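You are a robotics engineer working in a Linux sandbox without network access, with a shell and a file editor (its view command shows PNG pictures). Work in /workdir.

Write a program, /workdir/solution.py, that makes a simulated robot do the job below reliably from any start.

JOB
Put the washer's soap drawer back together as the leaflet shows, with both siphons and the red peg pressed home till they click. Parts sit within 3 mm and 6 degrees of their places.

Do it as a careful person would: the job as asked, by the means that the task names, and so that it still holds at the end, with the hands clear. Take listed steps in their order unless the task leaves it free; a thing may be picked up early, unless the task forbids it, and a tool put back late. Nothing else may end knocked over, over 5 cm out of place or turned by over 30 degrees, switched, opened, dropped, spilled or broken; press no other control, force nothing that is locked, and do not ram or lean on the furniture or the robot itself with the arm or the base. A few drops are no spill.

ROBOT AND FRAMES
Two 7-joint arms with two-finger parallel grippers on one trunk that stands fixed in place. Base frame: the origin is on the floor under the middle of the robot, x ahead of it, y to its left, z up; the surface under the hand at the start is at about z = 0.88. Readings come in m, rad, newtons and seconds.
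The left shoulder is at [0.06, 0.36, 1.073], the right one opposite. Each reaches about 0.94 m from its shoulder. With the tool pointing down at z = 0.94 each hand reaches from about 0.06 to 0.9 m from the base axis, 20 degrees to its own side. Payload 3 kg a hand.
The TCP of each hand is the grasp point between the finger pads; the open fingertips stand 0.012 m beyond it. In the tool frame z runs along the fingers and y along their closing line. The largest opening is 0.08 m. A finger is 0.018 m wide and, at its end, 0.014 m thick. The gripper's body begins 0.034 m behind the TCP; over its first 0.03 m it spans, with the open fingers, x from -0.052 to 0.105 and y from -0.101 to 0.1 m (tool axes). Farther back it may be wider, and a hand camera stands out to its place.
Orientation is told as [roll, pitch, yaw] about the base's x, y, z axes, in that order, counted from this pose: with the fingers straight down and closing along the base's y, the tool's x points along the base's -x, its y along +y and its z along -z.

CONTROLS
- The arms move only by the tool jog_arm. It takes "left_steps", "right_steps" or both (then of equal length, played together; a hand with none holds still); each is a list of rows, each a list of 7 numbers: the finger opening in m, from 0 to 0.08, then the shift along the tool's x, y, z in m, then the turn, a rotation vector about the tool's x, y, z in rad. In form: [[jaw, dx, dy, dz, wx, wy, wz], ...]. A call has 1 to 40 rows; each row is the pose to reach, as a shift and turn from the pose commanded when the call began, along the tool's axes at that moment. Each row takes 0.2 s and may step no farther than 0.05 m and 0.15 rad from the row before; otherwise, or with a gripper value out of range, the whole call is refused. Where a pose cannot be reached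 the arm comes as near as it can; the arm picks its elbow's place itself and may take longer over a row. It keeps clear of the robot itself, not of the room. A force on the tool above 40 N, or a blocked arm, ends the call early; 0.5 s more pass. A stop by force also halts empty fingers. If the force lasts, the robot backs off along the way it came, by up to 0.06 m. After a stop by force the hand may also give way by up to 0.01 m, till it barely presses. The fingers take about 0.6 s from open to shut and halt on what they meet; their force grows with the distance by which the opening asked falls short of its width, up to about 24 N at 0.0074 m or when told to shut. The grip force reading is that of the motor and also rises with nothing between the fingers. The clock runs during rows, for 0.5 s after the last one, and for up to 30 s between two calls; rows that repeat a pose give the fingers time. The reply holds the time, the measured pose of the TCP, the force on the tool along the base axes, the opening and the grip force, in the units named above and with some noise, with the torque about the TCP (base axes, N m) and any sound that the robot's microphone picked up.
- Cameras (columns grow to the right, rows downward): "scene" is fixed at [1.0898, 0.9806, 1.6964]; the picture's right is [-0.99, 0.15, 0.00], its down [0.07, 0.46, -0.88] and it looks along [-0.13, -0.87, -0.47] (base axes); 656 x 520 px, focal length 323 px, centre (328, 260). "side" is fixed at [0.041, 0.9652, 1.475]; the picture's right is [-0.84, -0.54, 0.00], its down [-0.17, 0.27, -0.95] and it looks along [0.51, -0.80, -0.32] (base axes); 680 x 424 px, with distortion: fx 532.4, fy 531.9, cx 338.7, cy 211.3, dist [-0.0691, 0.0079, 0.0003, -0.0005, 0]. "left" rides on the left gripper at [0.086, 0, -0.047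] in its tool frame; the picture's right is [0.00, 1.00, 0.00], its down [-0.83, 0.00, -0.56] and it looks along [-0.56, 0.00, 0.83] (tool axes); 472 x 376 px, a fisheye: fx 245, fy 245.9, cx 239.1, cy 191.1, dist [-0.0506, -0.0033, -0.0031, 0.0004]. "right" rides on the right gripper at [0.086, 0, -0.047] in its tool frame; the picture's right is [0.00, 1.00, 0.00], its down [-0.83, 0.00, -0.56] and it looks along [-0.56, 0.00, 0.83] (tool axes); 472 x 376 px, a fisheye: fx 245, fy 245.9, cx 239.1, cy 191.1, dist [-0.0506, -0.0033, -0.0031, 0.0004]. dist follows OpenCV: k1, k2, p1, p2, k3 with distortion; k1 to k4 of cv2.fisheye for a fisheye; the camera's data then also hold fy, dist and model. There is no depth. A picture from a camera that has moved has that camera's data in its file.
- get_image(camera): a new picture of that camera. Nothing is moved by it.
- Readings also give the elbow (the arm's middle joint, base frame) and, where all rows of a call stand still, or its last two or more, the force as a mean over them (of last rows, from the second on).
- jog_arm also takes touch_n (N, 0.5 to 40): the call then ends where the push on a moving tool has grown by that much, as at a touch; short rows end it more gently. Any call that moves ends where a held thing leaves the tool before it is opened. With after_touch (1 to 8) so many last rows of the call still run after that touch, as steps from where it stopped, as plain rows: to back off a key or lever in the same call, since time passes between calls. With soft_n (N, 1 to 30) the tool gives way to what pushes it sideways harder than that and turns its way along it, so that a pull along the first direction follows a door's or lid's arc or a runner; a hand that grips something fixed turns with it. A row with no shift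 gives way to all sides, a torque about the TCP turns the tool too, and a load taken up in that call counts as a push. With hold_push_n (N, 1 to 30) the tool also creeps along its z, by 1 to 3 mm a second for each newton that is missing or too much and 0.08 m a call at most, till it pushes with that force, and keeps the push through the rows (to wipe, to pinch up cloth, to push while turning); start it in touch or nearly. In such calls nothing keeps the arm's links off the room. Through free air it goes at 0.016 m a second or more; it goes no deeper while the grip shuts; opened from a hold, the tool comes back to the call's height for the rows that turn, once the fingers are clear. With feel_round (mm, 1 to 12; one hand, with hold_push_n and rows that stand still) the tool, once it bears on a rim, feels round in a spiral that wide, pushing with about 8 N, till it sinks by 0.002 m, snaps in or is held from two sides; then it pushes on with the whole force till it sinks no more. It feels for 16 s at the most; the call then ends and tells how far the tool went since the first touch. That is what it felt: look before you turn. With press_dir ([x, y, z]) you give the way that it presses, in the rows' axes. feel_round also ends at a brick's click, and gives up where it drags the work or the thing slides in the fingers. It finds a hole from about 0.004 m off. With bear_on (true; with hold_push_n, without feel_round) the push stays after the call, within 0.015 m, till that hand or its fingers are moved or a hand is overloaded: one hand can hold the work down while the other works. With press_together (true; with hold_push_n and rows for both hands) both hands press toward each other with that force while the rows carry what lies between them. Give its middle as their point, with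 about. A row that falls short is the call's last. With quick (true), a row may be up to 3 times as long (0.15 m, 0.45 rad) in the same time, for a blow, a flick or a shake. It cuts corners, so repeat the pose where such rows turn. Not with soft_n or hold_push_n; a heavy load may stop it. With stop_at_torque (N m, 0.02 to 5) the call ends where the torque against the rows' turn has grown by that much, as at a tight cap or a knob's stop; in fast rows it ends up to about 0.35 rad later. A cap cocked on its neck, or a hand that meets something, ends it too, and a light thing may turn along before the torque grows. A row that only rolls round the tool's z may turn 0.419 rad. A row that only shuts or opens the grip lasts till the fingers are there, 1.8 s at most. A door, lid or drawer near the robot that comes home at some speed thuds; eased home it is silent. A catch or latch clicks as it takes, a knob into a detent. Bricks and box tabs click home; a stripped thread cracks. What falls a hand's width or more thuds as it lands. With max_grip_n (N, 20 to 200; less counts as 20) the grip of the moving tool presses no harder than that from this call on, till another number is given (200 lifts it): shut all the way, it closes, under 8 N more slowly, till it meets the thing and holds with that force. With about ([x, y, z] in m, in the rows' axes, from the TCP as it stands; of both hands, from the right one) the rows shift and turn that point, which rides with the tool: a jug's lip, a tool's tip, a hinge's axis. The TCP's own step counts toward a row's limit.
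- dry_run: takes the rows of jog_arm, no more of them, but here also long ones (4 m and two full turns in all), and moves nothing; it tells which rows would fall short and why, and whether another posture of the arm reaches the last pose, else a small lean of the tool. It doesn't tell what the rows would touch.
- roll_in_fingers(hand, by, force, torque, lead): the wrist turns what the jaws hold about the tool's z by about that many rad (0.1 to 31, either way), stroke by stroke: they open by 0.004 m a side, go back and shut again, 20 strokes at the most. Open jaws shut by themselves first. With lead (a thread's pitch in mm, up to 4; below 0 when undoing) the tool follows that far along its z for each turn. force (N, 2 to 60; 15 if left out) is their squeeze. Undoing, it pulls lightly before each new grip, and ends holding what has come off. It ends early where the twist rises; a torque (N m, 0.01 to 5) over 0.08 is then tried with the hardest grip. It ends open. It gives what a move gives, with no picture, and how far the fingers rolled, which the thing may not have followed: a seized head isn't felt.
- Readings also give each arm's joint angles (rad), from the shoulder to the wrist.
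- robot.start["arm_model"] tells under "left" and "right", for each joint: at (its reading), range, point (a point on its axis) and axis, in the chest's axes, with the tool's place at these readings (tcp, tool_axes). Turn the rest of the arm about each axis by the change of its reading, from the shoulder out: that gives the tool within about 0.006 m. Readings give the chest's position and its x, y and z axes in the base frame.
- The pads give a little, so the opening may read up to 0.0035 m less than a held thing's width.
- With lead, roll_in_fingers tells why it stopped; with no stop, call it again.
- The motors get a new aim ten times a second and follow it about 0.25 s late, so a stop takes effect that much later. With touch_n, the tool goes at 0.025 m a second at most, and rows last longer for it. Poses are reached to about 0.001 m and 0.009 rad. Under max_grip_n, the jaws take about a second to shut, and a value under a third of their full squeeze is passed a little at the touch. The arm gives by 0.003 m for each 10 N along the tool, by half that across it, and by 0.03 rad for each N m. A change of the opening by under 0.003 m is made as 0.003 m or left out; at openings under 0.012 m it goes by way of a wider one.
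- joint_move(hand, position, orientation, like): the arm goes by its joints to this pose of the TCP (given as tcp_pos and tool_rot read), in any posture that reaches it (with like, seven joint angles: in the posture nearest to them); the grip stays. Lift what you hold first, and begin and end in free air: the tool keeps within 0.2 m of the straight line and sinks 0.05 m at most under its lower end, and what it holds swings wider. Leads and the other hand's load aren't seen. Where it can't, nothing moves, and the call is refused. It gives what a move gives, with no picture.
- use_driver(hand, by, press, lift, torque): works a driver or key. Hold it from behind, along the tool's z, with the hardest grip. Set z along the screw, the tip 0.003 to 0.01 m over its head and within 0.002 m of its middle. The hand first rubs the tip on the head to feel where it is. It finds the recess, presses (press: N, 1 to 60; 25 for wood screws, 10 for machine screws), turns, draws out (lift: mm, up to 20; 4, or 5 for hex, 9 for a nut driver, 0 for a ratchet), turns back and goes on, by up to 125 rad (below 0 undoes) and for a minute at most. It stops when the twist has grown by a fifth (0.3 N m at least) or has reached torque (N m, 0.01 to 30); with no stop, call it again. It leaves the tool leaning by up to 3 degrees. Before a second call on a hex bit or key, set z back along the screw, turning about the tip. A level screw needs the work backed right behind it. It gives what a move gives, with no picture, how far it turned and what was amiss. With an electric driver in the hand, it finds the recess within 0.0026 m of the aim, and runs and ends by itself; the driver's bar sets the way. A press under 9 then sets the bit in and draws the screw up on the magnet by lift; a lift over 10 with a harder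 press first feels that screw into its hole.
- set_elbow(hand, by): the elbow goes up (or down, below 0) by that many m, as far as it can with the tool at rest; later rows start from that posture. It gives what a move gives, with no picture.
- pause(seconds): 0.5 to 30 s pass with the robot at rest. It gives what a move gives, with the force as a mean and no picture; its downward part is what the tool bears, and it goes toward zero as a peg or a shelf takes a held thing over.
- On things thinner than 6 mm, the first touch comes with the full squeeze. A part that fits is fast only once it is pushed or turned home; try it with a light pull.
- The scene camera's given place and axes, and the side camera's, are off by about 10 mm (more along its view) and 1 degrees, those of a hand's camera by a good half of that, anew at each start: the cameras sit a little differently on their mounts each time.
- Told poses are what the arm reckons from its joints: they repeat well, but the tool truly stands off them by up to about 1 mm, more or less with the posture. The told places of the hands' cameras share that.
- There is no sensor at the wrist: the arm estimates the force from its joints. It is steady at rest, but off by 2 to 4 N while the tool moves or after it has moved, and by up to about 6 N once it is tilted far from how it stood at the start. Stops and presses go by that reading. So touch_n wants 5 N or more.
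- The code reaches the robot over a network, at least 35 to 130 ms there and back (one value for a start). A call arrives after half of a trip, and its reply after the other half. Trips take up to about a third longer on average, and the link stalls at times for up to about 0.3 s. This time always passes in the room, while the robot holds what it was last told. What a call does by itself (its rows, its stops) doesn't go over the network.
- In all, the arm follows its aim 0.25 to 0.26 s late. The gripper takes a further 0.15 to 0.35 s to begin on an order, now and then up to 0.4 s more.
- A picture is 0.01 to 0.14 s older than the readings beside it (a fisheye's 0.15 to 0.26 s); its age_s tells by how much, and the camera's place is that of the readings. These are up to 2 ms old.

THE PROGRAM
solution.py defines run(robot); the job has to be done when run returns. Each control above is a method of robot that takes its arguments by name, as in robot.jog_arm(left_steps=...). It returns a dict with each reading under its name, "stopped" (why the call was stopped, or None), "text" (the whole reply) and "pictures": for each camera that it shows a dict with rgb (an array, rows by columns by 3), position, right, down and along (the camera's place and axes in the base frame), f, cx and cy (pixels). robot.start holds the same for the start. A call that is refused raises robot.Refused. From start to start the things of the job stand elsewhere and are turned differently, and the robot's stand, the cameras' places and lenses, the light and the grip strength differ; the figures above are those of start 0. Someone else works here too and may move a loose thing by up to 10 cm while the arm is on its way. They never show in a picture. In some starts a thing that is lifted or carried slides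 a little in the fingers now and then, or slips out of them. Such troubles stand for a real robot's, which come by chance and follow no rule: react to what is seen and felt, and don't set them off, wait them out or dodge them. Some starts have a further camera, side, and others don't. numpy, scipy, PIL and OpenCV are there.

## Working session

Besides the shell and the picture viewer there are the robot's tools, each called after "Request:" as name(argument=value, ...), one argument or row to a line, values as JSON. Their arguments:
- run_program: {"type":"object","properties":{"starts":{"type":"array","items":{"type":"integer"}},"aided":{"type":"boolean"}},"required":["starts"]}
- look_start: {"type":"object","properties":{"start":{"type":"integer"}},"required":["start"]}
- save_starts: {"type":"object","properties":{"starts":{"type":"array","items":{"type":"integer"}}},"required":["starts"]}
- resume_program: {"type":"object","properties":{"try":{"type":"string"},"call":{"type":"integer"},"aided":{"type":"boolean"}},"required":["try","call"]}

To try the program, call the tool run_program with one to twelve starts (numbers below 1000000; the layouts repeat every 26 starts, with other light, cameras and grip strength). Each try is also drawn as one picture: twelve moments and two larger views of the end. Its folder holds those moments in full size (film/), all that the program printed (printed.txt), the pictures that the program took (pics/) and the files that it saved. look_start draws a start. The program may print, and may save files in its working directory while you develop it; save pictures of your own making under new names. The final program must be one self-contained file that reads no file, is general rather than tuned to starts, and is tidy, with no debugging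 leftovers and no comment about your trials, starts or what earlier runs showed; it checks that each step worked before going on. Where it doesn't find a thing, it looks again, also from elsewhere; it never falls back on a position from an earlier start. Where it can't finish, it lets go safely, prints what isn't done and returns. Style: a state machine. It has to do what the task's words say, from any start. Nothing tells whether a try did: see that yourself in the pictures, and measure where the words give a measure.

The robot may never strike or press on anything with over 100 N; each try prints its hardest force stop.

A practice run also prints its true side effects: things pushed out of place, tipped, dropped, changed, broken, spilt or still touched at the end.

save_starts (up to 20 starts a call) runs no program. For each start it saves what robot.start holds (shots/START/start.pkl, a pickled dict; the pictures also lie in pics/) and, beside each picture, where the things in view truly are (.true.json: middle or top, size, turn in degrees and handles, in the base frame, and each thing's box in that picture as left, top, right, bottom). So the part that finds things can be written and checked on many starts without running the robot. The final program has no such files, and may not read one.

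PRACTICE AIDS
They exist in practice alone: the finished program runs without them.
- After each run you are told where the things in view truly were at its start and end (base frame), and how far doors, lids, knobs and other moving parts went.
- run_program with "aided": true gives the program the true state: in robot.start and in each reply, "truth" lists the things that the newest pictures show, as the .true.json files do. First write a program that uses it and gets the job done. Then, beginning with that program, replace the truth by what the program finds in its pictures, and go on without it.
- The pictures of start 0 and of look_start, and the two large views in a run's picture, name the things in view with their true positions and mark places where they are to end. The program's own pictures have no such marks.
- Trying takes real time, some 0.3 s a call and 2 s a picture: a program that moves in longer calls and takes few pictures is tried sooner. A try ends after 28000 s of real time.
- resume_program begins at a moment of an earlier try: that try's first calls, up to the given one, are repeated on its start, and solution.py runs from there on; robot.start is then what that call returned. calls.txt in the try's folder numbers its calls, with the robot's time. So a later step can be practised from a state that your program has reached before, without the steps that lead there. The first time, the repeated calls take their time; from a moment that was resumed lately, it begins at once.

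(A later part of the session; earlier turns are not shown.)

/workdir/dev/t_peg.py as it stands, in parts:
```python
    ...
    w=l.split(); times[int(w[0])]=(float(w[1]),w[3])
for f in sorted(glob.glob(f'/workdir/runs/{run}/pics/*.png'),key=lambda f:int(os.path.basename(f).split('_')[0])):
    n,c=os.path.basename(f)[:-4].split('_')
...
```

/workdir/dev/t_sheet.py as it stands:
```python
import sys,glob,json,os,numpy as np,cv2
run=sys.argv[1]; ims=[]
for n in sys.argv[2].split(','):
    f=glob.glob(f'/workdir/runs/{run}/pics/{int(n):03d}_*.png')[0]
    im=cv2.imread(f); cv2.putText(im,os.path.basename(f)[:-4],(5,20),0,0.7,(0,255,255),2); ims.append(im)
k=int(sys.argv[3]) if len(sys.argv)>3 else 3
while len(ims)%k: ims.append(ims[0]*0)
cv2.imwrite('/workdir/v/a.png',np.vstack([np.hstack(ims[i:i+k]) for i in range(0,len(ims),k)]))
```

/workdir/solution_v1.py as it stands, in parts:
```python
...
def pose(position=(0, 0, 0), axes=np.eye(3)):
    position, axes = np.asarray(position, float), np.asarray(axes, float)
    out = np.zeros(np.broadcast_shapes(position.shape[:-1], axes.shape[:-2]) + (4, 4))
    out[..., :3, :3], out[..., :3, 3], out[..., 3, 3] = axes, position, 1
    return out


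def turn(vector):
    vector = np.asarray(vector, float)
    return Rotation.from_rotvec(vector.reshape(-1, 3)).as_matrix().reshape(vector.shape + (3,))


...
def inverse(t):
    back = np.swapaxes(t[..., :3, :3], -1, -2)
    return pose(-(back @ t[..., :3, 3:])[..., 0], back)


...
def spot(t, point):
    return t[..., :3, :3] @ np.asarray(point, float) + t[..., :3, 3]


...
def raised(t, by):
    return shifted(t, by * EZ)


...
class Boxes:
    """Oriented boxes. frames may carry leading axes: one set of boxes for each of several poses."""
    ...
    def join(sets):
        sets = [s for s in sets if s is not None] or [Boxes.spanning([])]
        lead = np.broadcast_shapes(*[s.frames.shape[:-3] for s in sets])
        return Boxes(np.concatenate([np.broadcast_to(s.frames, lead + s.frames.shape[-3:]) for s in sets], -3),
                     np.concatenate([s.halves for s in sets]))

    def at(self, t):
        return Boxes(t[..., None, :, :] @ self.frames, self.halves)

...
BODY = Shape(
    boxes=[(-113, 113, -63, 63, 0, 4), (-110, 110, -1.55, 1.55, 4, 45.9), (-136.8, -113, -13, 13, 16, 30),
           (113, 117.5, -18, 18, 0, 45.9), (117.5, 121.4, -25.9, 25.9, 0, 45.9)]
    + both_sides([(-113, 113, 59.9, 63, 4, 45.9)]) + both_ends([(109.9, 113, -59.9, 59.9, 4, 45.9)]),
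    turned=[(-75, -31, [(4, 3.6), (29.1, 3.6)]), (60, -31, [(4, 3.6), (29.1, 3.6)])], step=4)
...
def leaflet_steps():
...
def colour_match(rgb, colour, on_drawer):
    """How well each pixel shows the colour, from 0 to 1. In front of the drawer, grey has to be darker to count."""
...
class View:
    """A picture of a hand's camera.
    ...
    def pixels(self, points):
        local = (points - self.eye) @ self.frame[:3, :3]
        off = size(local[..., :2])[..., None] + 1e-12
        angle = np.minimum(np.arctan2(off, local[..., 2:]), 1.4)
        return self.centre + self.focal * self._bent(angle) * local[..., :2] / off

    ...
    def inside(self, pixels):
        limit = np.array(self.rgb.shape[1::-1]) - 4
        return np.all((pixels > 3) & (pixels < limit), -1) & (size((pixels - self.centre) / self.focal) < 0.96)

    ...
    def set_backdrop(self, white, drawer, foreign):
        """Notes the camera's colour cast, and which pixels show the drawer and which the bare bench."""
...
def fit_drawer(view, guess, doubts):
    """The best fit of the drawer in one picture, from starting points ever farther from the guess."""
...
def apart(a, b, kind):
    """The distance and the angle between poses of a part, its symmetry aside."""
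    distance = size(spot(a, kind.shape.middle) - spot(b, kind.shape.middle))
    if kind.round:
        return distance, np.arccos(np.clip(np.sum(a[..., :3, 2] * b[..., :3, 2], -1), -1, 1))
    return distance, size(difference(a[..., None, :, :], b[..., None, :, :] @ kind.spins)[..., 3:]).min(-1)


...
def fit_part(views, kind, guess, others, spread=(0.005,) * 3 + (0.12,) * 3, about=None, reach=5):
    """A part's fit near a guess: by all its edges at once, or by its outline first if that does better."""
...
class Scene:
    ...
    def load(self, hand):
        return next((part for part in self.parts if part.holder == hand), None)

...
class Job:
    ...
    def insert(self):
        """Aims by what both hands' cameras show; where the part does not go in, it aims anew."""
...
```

View /workdir/v/a.png

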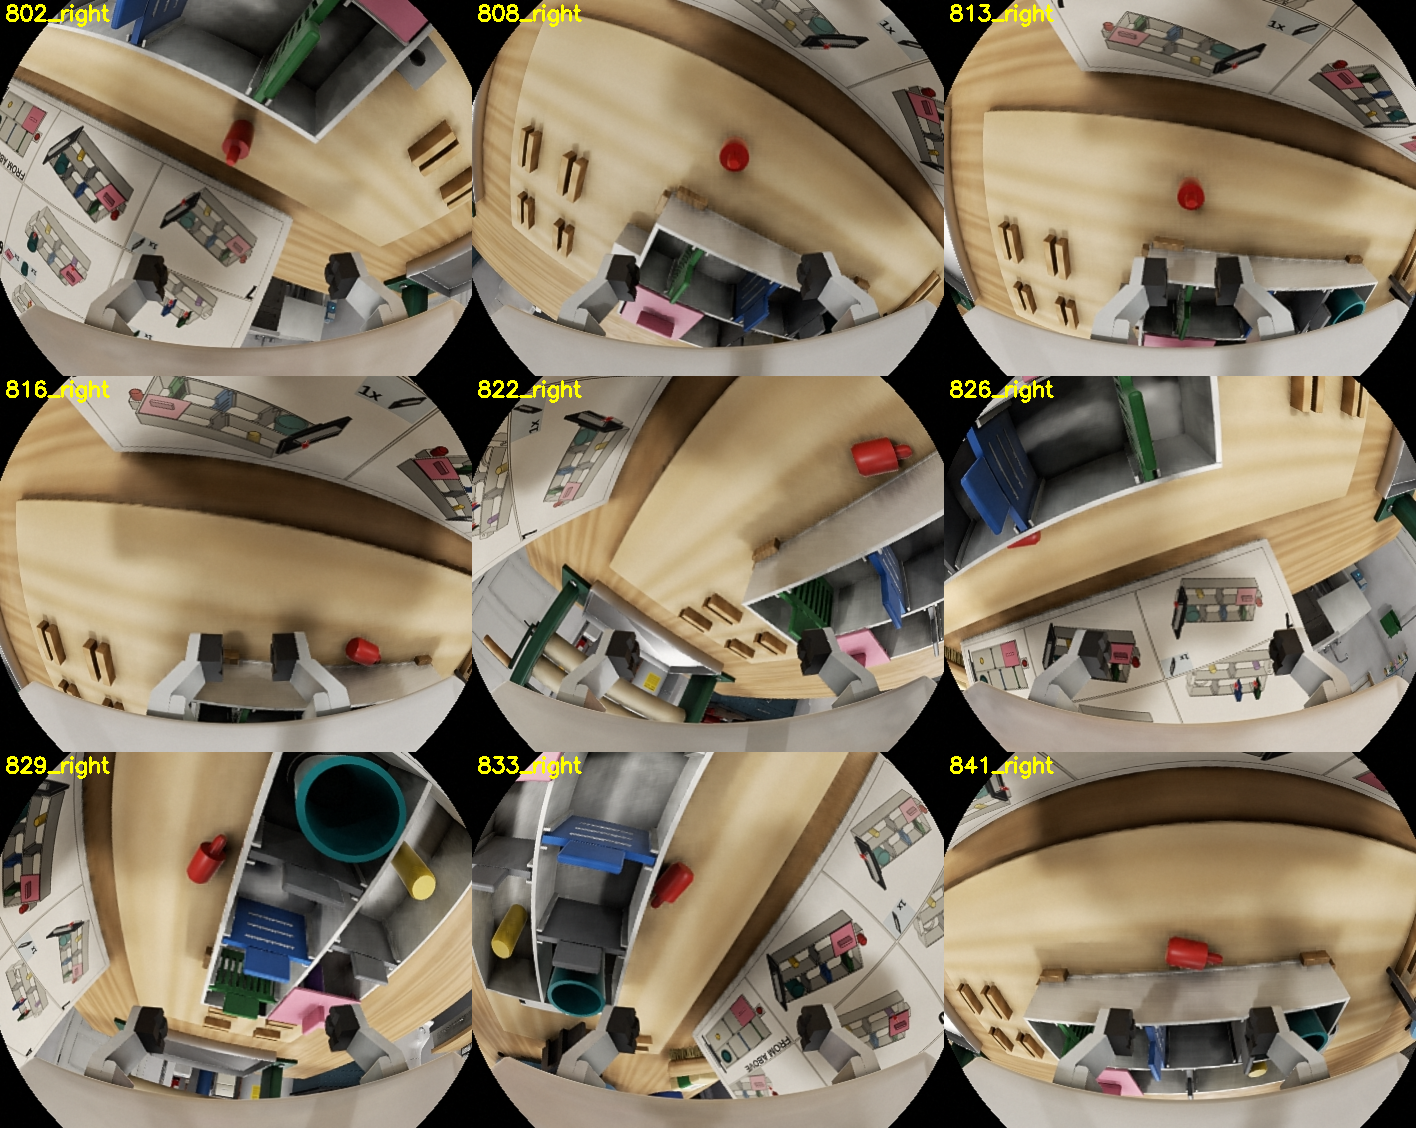

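```bash
cd /workdir && ls runs/024_start109/pics | grep png | sort -n | awk -F_ '$1>=860 && $1<=940' | tr '\n' ' '; python dev/t_sheet.py 024_start109 844,864,868,872,877,880 2>&1 | tail -1; for n in 844_right 864_left 868_left 872_left; do cat runs/024_start109/pics/$n.json | head -c 170; echo; done; cat dev/tail.py; cat dev/h_st.py; cat dev/h_short.py
```

```text
864_left.png 868_left.png 872_left.png 877_left.png 880_left.png 888_right.png 891_right.png 895_right.png 898_right.png 902_right.png 907_right.png 911_right.png 915_right.png 919_right.png 923_right.png 930_left.png 934_left.png 938_right.png {"position": [0.8685, -0.1077, 0.9594], "right": [-0.0527, -0.9986, 0.0055], "down": [-0.8112, 0.046, 0.583], "along": [-0.5824, 0.0262, -0.8125], "f": 245.0, "cx": 239.1
{"position": [0.4201, 0.0228, 1.0315], "right": [-0.1223, 0.9823, -0.1421], "down": [0.7036, 0.1868, 0.6856], "along": [0.7, -0.0162, -0.714], "f": 245.0, "cx": 239.1, "c
{"position": [0.5609, -0.0511, 1.0348], "right": [-0.5789, -0.8038, -0.1371], "down": [-0.6867, 0.3898, 0.6135], "along": [-0.4396, 0.4494, -0.7777], "f": 245.0, "cx": 23
{"position": [0.6237, 0.1577, 1.1243], "right": [0.4315, 0.895, 0.1133], "down": [0.684, -0.4064, 0.6057], "along": [0.5881, -0.184, -0.7876], "f": 245.0, "cx": 239.1, "c


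# ======================= development logging (not in the final file) =======================
import pickle, time, traceback
np.set_printoptions(precision=1, suppress=True, linewidth=200)
class _L:
    f=None; calls=0; pics=[]; truth={}; job=None; t0=0; ev=[]; hist=[]
def _log(*a):
    print(f'[{_L.calls}]',*a,file=_L.f); _L.f.flush()
def _d(a,b):
    d=difference(a,b); return f'{d[:3]*1e3} {d[3:]/DEG}'
def _note(r):
    t=r.get('truth')
    for x in (t if isinstance(t,list) else (t or {}).get('things',[])): 
        _L.truth.setdefault(x['name'],[]); _L.truth[x['name']]=[y for y in _L.truth[x['name']] if y['call']==_L.calls]+[dict(x,call=_L.calls)]
def _err(part):
    if part.pose is None: return 'none'
    ts=_L.truth.get('divider' if 'divider' in part.name else part.name)
    if not ts: return ''
    c=spot(part.pose,(part.shape.points.min(0)+part.shape.points.max(0))/2); t=min(ts,key=lambda t:size(c-t['centre']))
    return f"err {(c-t['centre'])*1e3} tilt {math.acos(np.clip(part.pose[2,2],-1,1))/DEG:.0f}/{t['tilt']}"+('' if t['call']==_L.calls else ' (old)')
def _wrap(cls,name,after=None,before=None):
    f=getattr(cls,name)
    def g(self,*a,**k):
        t=time.process_time(); b=before(self,*a,**k) if before else None; r=f(self,*a,**k)
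        if after: after(self,r,b,time.process_time()-t,*a,**k)
        return r
    g.__name__=name; setattr(cls,name,g)
class _Robot:
    def __init__(s,r): s._r=r; s.start=r.start; s.Refused=r.Refused; _note(r.start)
    def __getattr__(s,n):
        f=getattr(s._r,n)
        def g(**k):
            _L.calls+=1
            try: r=f(**k)
            except s.Refused as e: _log('REFUSED',n,str(e)[:200]); raise
            _note(r)
            extra={a:b for a,b in r.items() if not a.startswith(('left','right','chest')) and a not in('stopped','text','clock','pictures','truth','head pan, tilt','stops so far')}
            if n=='jog_arm':
                h='left' if 'left_steps' in k else 'right'; rows=k[h+'_steps']
                _log('   jog',h[0],len(rows),np.array(rows[-1][:4])*1e3,{a:b for a,b in k.items() if 'steps' not in a and a!='press_dir'} or '','F',np.array(r[h+'_contact_force']),'w%.1f g%.0f'%(r[h+'_gripper_width']*1e3,r[h+'_finger_force']),'z%.1f'%((r[h+'_tcp_pos'][2]-BOARD_TOP)*1e3),r['stopped'] or '',extra or '')
            elif n!='get_image' and (r['stopped'] or extra): _log('  ',n,r['stopped'],extra)
            elif n=='joint_move':
                e=np.abs(np.array(r[k['hand']+'_joint angles'])-k['like']).max()
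                if e>.15: _log('   joint_move posture off %.2f'%e)
            return r
        return g
def _ev(kind,part,views):
    _L.ev.append(dict(call=_L.calls,kind=kind,name=part.name,pose=part.pose,views=[(v.call,v.hand,v.frame) for v in views]))
def _pic(self,v,b,t,hand): v.call=_L.calls; _L.pics.append([v.call,v.hand,v.frame,v.told,v.hides.frames.astype(np.float32),v.hides.halves.astype(np.float32)]); v.rec=_L.pics[-1]
_wrap(Rig,'picture',_pic)
_wrap(Scene,'register',lambda s,r,b,t,v,*a:(v.rec.__setitem__(2,v.frame),setattr(v,'drawer_fit',r)))
_wrap(Scene,'look',lambda s,v,b,t,h,**k:_log('  look',h[0],'n%d s%.2f'%(v.drawer_fit.count,v.drawer_fit.support),'drift',difference(s.rig.told(h),s.rig.tool(h))[:3]*1e3,'dr',difference(s.bench,s.drawer)[[0,1,5]]*(1e3,1e3,1/DEG)))
_wrap(Scene,'search',lambda s,r,b,t,p:(_log('  search',p.name,'merit %.2f bore %.0f'%(r,p.bore),_err(p),'t%.0f'%t),_ev('search',p,s.views)))
_wrap(Scene,'confirm',lambda s,r,b,t,p,v:(_log('  confirm',r,_d(b,p.pose),'bore %.0f'%p.bore,_err(p)),_ev('confirm',p,[v])),lambda s,p,v:p.pose)
_wrap(Scene,'measure_hold',lambda s,r,b,t,p,v:(_log('  hold merit %.2f'%r,len(v),'shift',_d(np.eye(4),inverse(p.grasp.tools)@b),'bore %.0f'%p.bore,_err(p)),_ev('hold',p,v)),lambda s,p,v:p.grasp.tools)
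_wrap(Scene,'fit_at_seat',lambda s,r,b,t,p:(_log('  seatfit',p.name,'merit %.2f'%r[1],_d(s.goal(p),r[0]),'proud %.1f'%(s.proud(p,r[0])*1e3))))
_wrap(Scene,'find_at_seat',lambda s,r,b,t,p:(_log('  seated',r,_err(p)),_ev('seated',p,s.views)))
def _st(x): return f'{x.hand[0]} c{x.cost:.1f} lean{math.acos(min(1,1-lean(x.tool)))/DEG:.0f}'+(f' w{x.grasp.widths*1e3:.0f} at{x.grasp.tools[:3,3]*1e3}' if x.grasp is not None else '')
for _n in ('pick_plans','place_plans','press_plans','put_down_plans','watch_plans'):
    _wrap(Planner,_n,lambda s,r,b,t,p,_n=_n:_log('  '+_n,len(r),_st(r[0]) if r else '','t%.0f'%t))
_wrap(Mover,'go',lambda s,r,b,t,st,**k:(r is None or t>3 or r is not st[0]) and _log('  go',len(st),r and _st(r),'t%.0f'%t))
def _state(name):
    f=getattr(Job,name)
    def g(self):
        _log('STATE',name,self.part.name if self.part else '','clock %.0f cpu %.0f wall %.0f'%(self.rig.reply['clock'],time.process_time(),time.time()-_L.t0))
        _L.hist.append((_L.calls,name,self.part and self.part.name))
        S=self.scene; _L.snaps[_L.calls,name]=pickle.dumps(dict(parts=[(p.pose,p.bore,p.holder,p.grasp and (p.grasp.tools,p.grasp.widths,p.grasp.costs),p.clicked,p.done) for p in S.parts],part=self.part and S.parts.index(self.part),
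            scene=(S.bench,S.drawer,S.leaflet,S.white),rig=(self.rig.order,self.rig.mount,self.rig.drift),reply={k:v for k,v in self.rig.reply.items() if k!='pictures'}))
        try: return f(self)
        except Setback as e: _log('SETBACK',e); raise
    g.__name__=name; setattr(Job,name,g)
_L.snaps={}
for _n in STATES: _state(_n)
def run(robot):
    _L.f=open('log.txt','w'); _L.t0=time.time(); R=_Robot(robot); res=globals().get('RESUME')
    if res:
        L=pickle.load(open(f'/workdir/runs/{res[0]}/log.pkl','rb')); R.start=L['start']; _L.calls=res[1]
    job=_L.job=Job(R)
    if res:
        s=pickle.loads(L['snaps'][[k for k in L['snaps'] if k[0]==res[1]][-1]]); S=job.scene
        S.bench,S.drawer,S.leaflet,S.white=s['scene']; S.sure=True; job.rig.order,job.rig.mount,job.rig.drift=s['rig']; job.rig.reply=robot.start
        for p,x in zip(S.parts,s['parts']):
            p.pose,p.bore,p.holder,g,p.clicked,p.done=x; p.grasp=g and Grasps(*g); p.known_hold=g and g[0]
        job.part=None if s['part'] is None else S.parts[s['part']]
        _log('resumed; pose mismatch',[float(size(np.array(s['reply'][h+'_tcp_pos'])-robot.start[h+'_tcp_pos'])) for h in HANDS])
    try: HOOK(job)
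    except Exception: traceback.print_exc(limit=-3); _log(traceback.format_exc())
    v=_L.pics[0] if _L.pics else None
    pickle.dump(dict(ev=_L.ev,snaps=_L.snaps,hist=_L.hist,start={k:v for k,v in R.start.items() if k!='pictures'},pics=_L.pics),open('log.pkl','wb'))
    print('calls',_L.calls,'pics',len(_L.pics),'clock %.0f cpu %.0f wall %.0f'%(job.rig.reply['clock'],time.process_time(),time.time()-_L.t0))
RESUME=('013_start1',810)
def HOOK(job):
    job.part.inside=0; job.rig.feel_down=lambda *a:None
    job.MOST_SETBACKS=3; job.check_all=lambda:None
    job.scene.parts[-1].setbacks=99
    state=job.insert
    while state: state=state()
def HOOK(job):
    job.MOST_SETBACKS=6; job.run()
```

View /workdir/v/a.png

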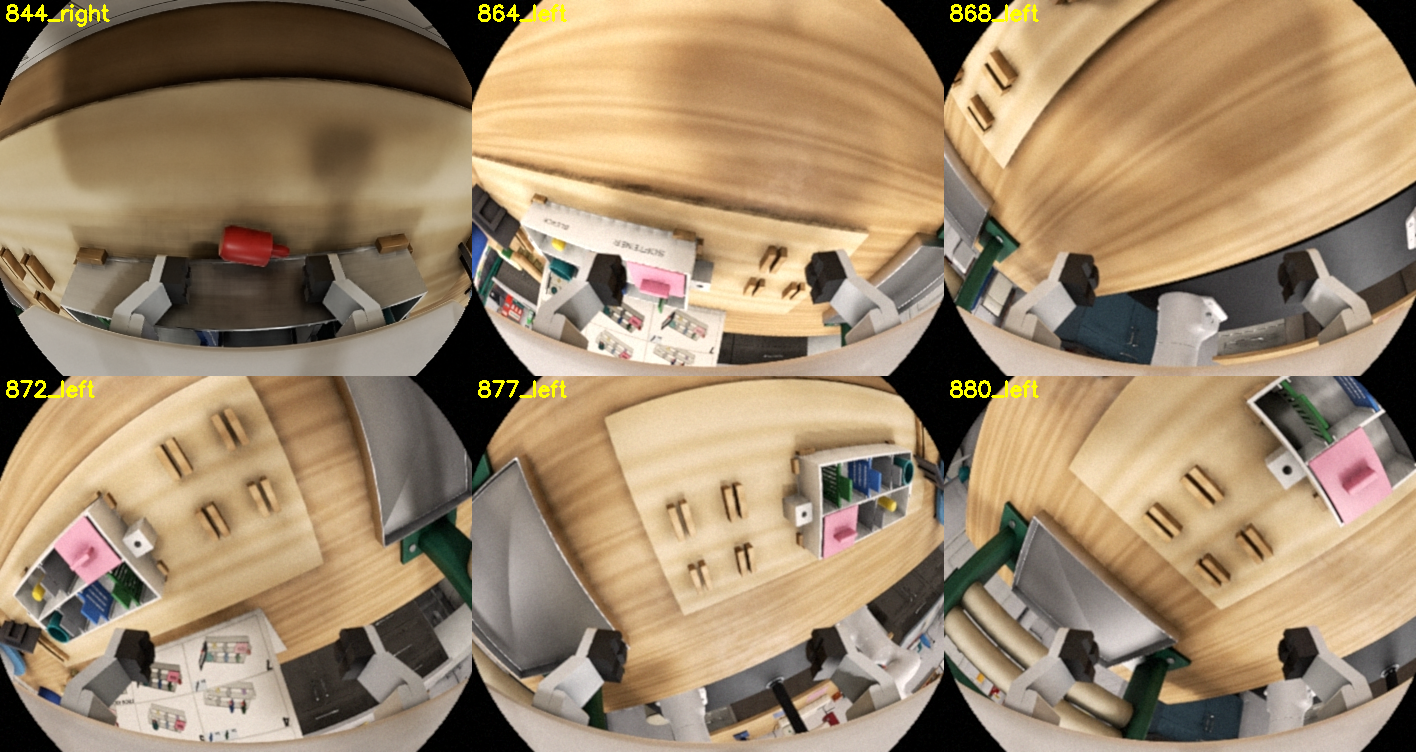

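```bash
cd /workdir && cat > solution.py <<'EOF'
import numpy as np
def show(tag,r):
    t=r.get('truth'); t=t if isinstance(t,list) else (t or {}).get('things',[])
    print(tag,r['clock'],r['stopped'],r.get('heard'),r['right_tcp_pos'],r['right_tool_rot'],r['right_gripper_width'],r['right_contact_force'],[(x['centre'],x.get('tilt')) for x in t if 'peg' in x['name']])
def run(robot):
    s=robot.start
    print(s['text'][:500]); show('start',s)
    r=robot.get_image(camera='right'); print([(x['centre'],x.get('tilt')) for x in r.get('truth',[]) if 'peg' in x['name']])
    r=robot.get_image(camera='side')
    w=s['right_gripper_width']+0.02
    show('open',robot.jog_arm(right_steps=[[w,0,0,0,0,0,0]],max_grip_n=26))
    for k in range(5):
        r=robot.get_image(camera='right'); print([(x['centre'],x.get('tilt')) for x in r.get('truth',[]) if 'peg' in x['name']])
        show('wait',robot.pause(seconds=0.5))
EOF
```

```text
(no output)
```

Request:
resume_program(
  try="024_start109",
  call=796,
  aided=true,
)

```text
start 109: the program ran to its end; ended at 1476 s after 13 calls; force stops 0; side effects: dd peg on the floor; picture: runs/025_start109/film.png
truly, at the start (base frame, m): divider middle [0.655, 0.16, 0.919], turned -90.0 degrees; divider middle [0.655, 0.1, 0.919], turned -90.0 degrees; liquid gate middle [0.735, 0.16, 0.919], turned -90.0 degrees; fluff sieve middle [0.735, 0.1, 0.919], turned -90.0 degrees; softener cover middle [0.822, -0.281, 0.902], turned 104.0 degrees; measuring beaker middle [0.812, -0.148, 0.916], turned -133.0 degrees; drawer front middle [0.706, -0.374, 0.921], turned -31.0 degrees; softener siphon middle [0.776, 0.197, 0.898], turned -79.0 degrees; bleach siphon middle [0.82, 0.1, 0.908], turned -90.0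 degrees; release peg middle [0.82, -0.01, 0.906], turned -90.0 degrees; crank washer crank middle [0.65, -0.46, 1.099], turned to -0.0 degrees (shut 0.0, open 360.0); wringer top roller middle [0.73, 0.42, 1.079], turned to -0.0 degrees (shut 0.0, open 360.0); wringer crank middle [0.745, 0.42, 1.025], turned to 0.0 degrees (shut 0.0, open 360.0); dispenser body middle [0.705, -0.092, 0.912], turned -90.0 degrees; drawer board middle [0.73, -0.1, 0.891], turned -90.0 degrees
truly, at the end (base frame, m): divider middle [0.675, -0.099, 0.923], turned -90.0 degrees; divider middle [0.737, -0.139, 0.923], turned -90.0 degrees; liquid gate middle [0.737, -0.079, 0.923], turned -90.0 degrees; fluff sieve middle [0.737, -0.019, 0.923], turned -90.0 degrees; softener cover middle [0.675, -0.022, 0.94], turned -90.0 degrees; measuring beaker middle [0.737, -0.177, 0.92], turned -102.0 degrees; drawer front middle [0.706, -0.374, 0.921], turned -31.0 degrees; softener siphon middle [0.675, -0.025, 0.913], turned -96.0 degrees; bleach siphon middle [0.675, -0.16, 0.913], turned -90.0 degrees; release peg middle [-0.067, 0.462, 0.009], turned -177.0 degrees; dispenser body middle [0.706, -0.092, 0.912], turned -90.0 degrees; drawer board middle [0.73, -0.1, 0.891], turned -90.0 degrees; duster middle [0.29, -0.066, 0.684], its own corners [[0.28, 0.044, 0.589], [0.292, -0.147, 0.581], [0.296, -0.163, 0.618], [0.306, 0.028, 0.61]], 9% lying open; glass cloth middle [0.291, 0.192, 0.649], its own corners [[0.285, 0.291, 0.525], [0.286, 0.092, 0.533], [0.298, 0.106, 0.523], [0.3, 0.3, 0.535]], 7% lying open; wringer top roller middle [0.73, 0.42, 1.079], turned to -0.0 degrees (shut 0.0, open 360.0); wringer crank middle [0.745, 0.42, 1.025], turned to 0.0 degrees (shut 0.0, open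 360.0)
truly, parts that move: crank washer crank turns from 0 (shut) to 360 (open) degrees: -0 at the start, -0 to -0 on the way, -0 at the end; wringer top roller turns from 0 (shut) to 360 (open) degrees: -0 at the start, -0 to -0 on the way, -0 at the end; wringer crank turns from 0 (shut) to 360 (open) degrees: 0 at the start, 0 to 0 on the way, 0 at the end
clock: 1468.8
left_tcp_pos: [0.4003, 0.4401, 1.2998]
left_tool_rot: [-0.003, 0.002, -0.002]
left_contact_force: [0.7, 1.1, -1.6]
left_ft_torque: [0.05, 0.0, -0.24]
left_gripper_width: 0.0281
left_finger_force: 0.0
left_joint angles: [-0.15, -0.599, -0.054, 2.053, -0.028, 1.689, -0.199]
left_elbow: [-0.0501, 0.348, 1.3801]
right_tcp_pos: [0.5041, 0.011, 0.9244]
right_tool_rot: [0.002, -0.002, 1.768]
right_contact_force: [0.2, -2.1, 0.7]
right_ft_torque: [0.18, 0.0, -0.02]
right_gripper_width: 0.0
start 1468.8 stopped in row 8 (right hand): the held thing left the tool; the commanded pose is now the measured one None [0.5041, 0.011, 0.9244] [0.002, -0.002, 1.768] 0.0283 [0.2, -2.1, 0.7] [([0.414, 0.065, 0.891], 77)]
[([0.401, 0.066, 0.891], 86)]
open 1470.2 None thud, thud [0.504, 0.011, 0.9245] [0.002, -0.002, 1.768] 0.0482 [0.0, -2.2, 0.7] [([-0.036, 0.374, 0.021], 23)]
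[([-0.06, 0.4, 0.024], 131)]
wait 1471.4 None None [0.504, 0.011, 0.9245] [0.002, -0.002, 1.768] 0.0482 [0.1, -2.2, 0.8] [([-0.067, 0.462, 0.009], 90)]
[([-0.067, 0.462, 0.009], 90)]
wait 1472.6 None None [0.504, 0.011, 0.9245] [0.002, -0.002, 1.768] 0.0482 [0.1, -2.2, 0.7] [([-0.067, 0.462, 0.009], 90)]
[([-0.067, 0.462, 0.009], 90)]
wait 1473.7 None None [0.504, 0.011, 0.9245] [0.002, -0.002, 1.768] 0.0482 [0.0, -2.2, 0.8] [([-0.067, 0.462, 0.009], 90)]
[([-0.067, 0.462, 0.009], 90)]
wait 1474.9 None None [0.504, 0.011, 0.9245] [0.002, -0.002, 1.768] 0.0482 [0.1, -2.2, 0.8] [([-0.067, 0.462, 0.009], 90)]
[([-0.067, 0.462, 0.009], 90)]
wait 1476.1 None None [0.504, 0.011, 0.9245] [0.002, -0.002, 1.768] 0.0482 [0.0, -2.3, 0.8] [([-0.067, 0.462, 0.009], 90)]
```

```bash
cd /workdir && cp solution_v1.py solution.py && md5sum solution.py && ls runs | tail -2 && ls runs/$(ls runs | tail -1)/pics
```

```text
988da1923909e0fa4820eb6d443aad9b  solution.py
024_start115
025_start109
856_right.json
856_right.png
857_side.json
857_side.png
859_right.json
859_right.png
861_right.json
861_right.png
863_right.json
863_right.png
865_right.json
865_right.png
867_right.json
867_right.png
```

```bash
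cd /workdir && md5sum solution.py solution_v1.py && cat > dev/t_sip.py <<'EOF'
import sys,glob,json,os,numpy as np,cv2
sys.path.insert(0,'/workdir')
import solution_v1 as S
rows=[]
for run,(x,y) in (('024_start108',(0.706,-0.05)),('024_start111',(0.706,-0.049))):
    D=S.pose((x,y,S.BOARD_TOP),S.turn(-np.pi/2*S.EZ)); part=S.leaflet_steps()[0]; seat=D@part.seat; P=S.spot(seat,(0,0,0.03))
    good=[]
    for f in sorted(glob.glob(f'/workdir/runs/{run}/pics/*.png'),key=lambda f:int(os.path.basename(f).split('_')[0])):
        n,c=os.path.basename(f)[:-4].split('_')
        if c not in('left','right') or int(n)<400: continue
        d=json.load(open(f[:-4]+'.json')); d['rgb']=cv2.imread(f)[...,::-1]
        v=S.View(d,c); p=v.pixels(P); r=np.linalg.norm(v.eye-P)
        if not v.inside(p) or r>0.24: continue
        m=S.colour_match(v.smooth,'purple',True); a,b=map(int,p)
        if (m[max(b-18,0):b+18,max(a-18,0):a+18]>0.6).sum()<150: continue
        fit=S.fit_drawer(v,D,[0.005,0.011])
        if fit.support<0.65 or fit.count<200: continue
        v.frame=D@S.inverse(fit.pose)@v.frame; v.set_backdrop((1,1,1),D,S.Boxes.join([])); v.n=int(n); good.append(v)
    good=good[-8:]
    fit=S.fit_part(good,part.kind,S.raised(seat,0.002),S.BODY.solid.at(D))
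    print(run,[v.n for v in good],'support %.2f'%fit.support,'offset from seat mm',np.round((S.spot(fit.pose,part.shape.middle)-S.spot(seat,part.shape.middle))*1e3,1),'tilt deg %.1f'%np.degrees(S.apart(fit.pose,seat,part.kind)[1]))
    ims=[]
    for v in good[-3:]:
        a,b=map(int,v.pixels(P)); im=cv2.copyMakeBorder(v.rgb[...,::-1].copy(),70,70,70,70,0)[b:b+140,a:a+140]
        im=cv2.resize(im,(350,350),interpolation=cv2.INTER_CUBIC); cv2.putText(im,f'{run[-3:]} pic {v.n}',(5,20),0,0.6,(0,255,255),2); ims.append(im)
    rows.append(np.hstack(ims))
cv2.imwrite('/workdir/v/a.png',np.vstack(rows))
EOF
python dev/t_sip.py; grep -nE "open\(|pickle|truth|import os|import sys" solution.py
```

```text
988da1923909e0fa4820eb6d443aad9b  solution.py
988da1923909e0fa4820eb6d443aad9b  solution_v1.py
024_start108 [567, 570, 602, 607, 622, 625, 658, 663] support 0.69 offset from seat mm [ 0.3 -0.2  0.9] tilt deg 0.3
024_start111 [612, 620, 645, 675, 680, 731, 736, 763] support 0.57 offset from seat mm [ 0.4 -0.3  1.3] tilt deg 0.7
```

View /workdir/v/a.png

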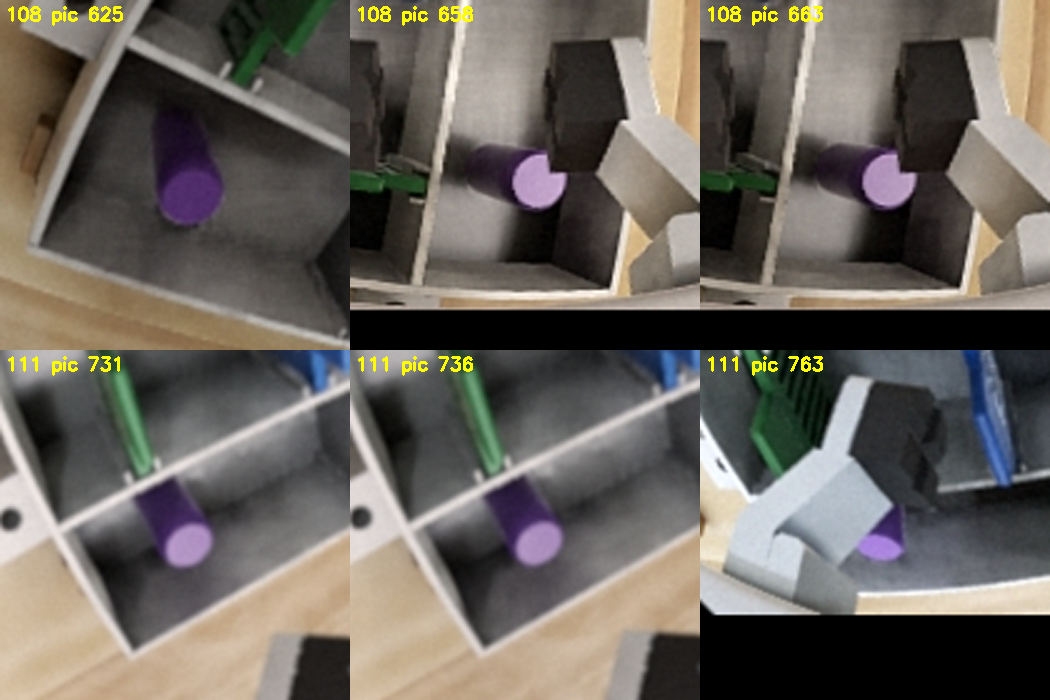

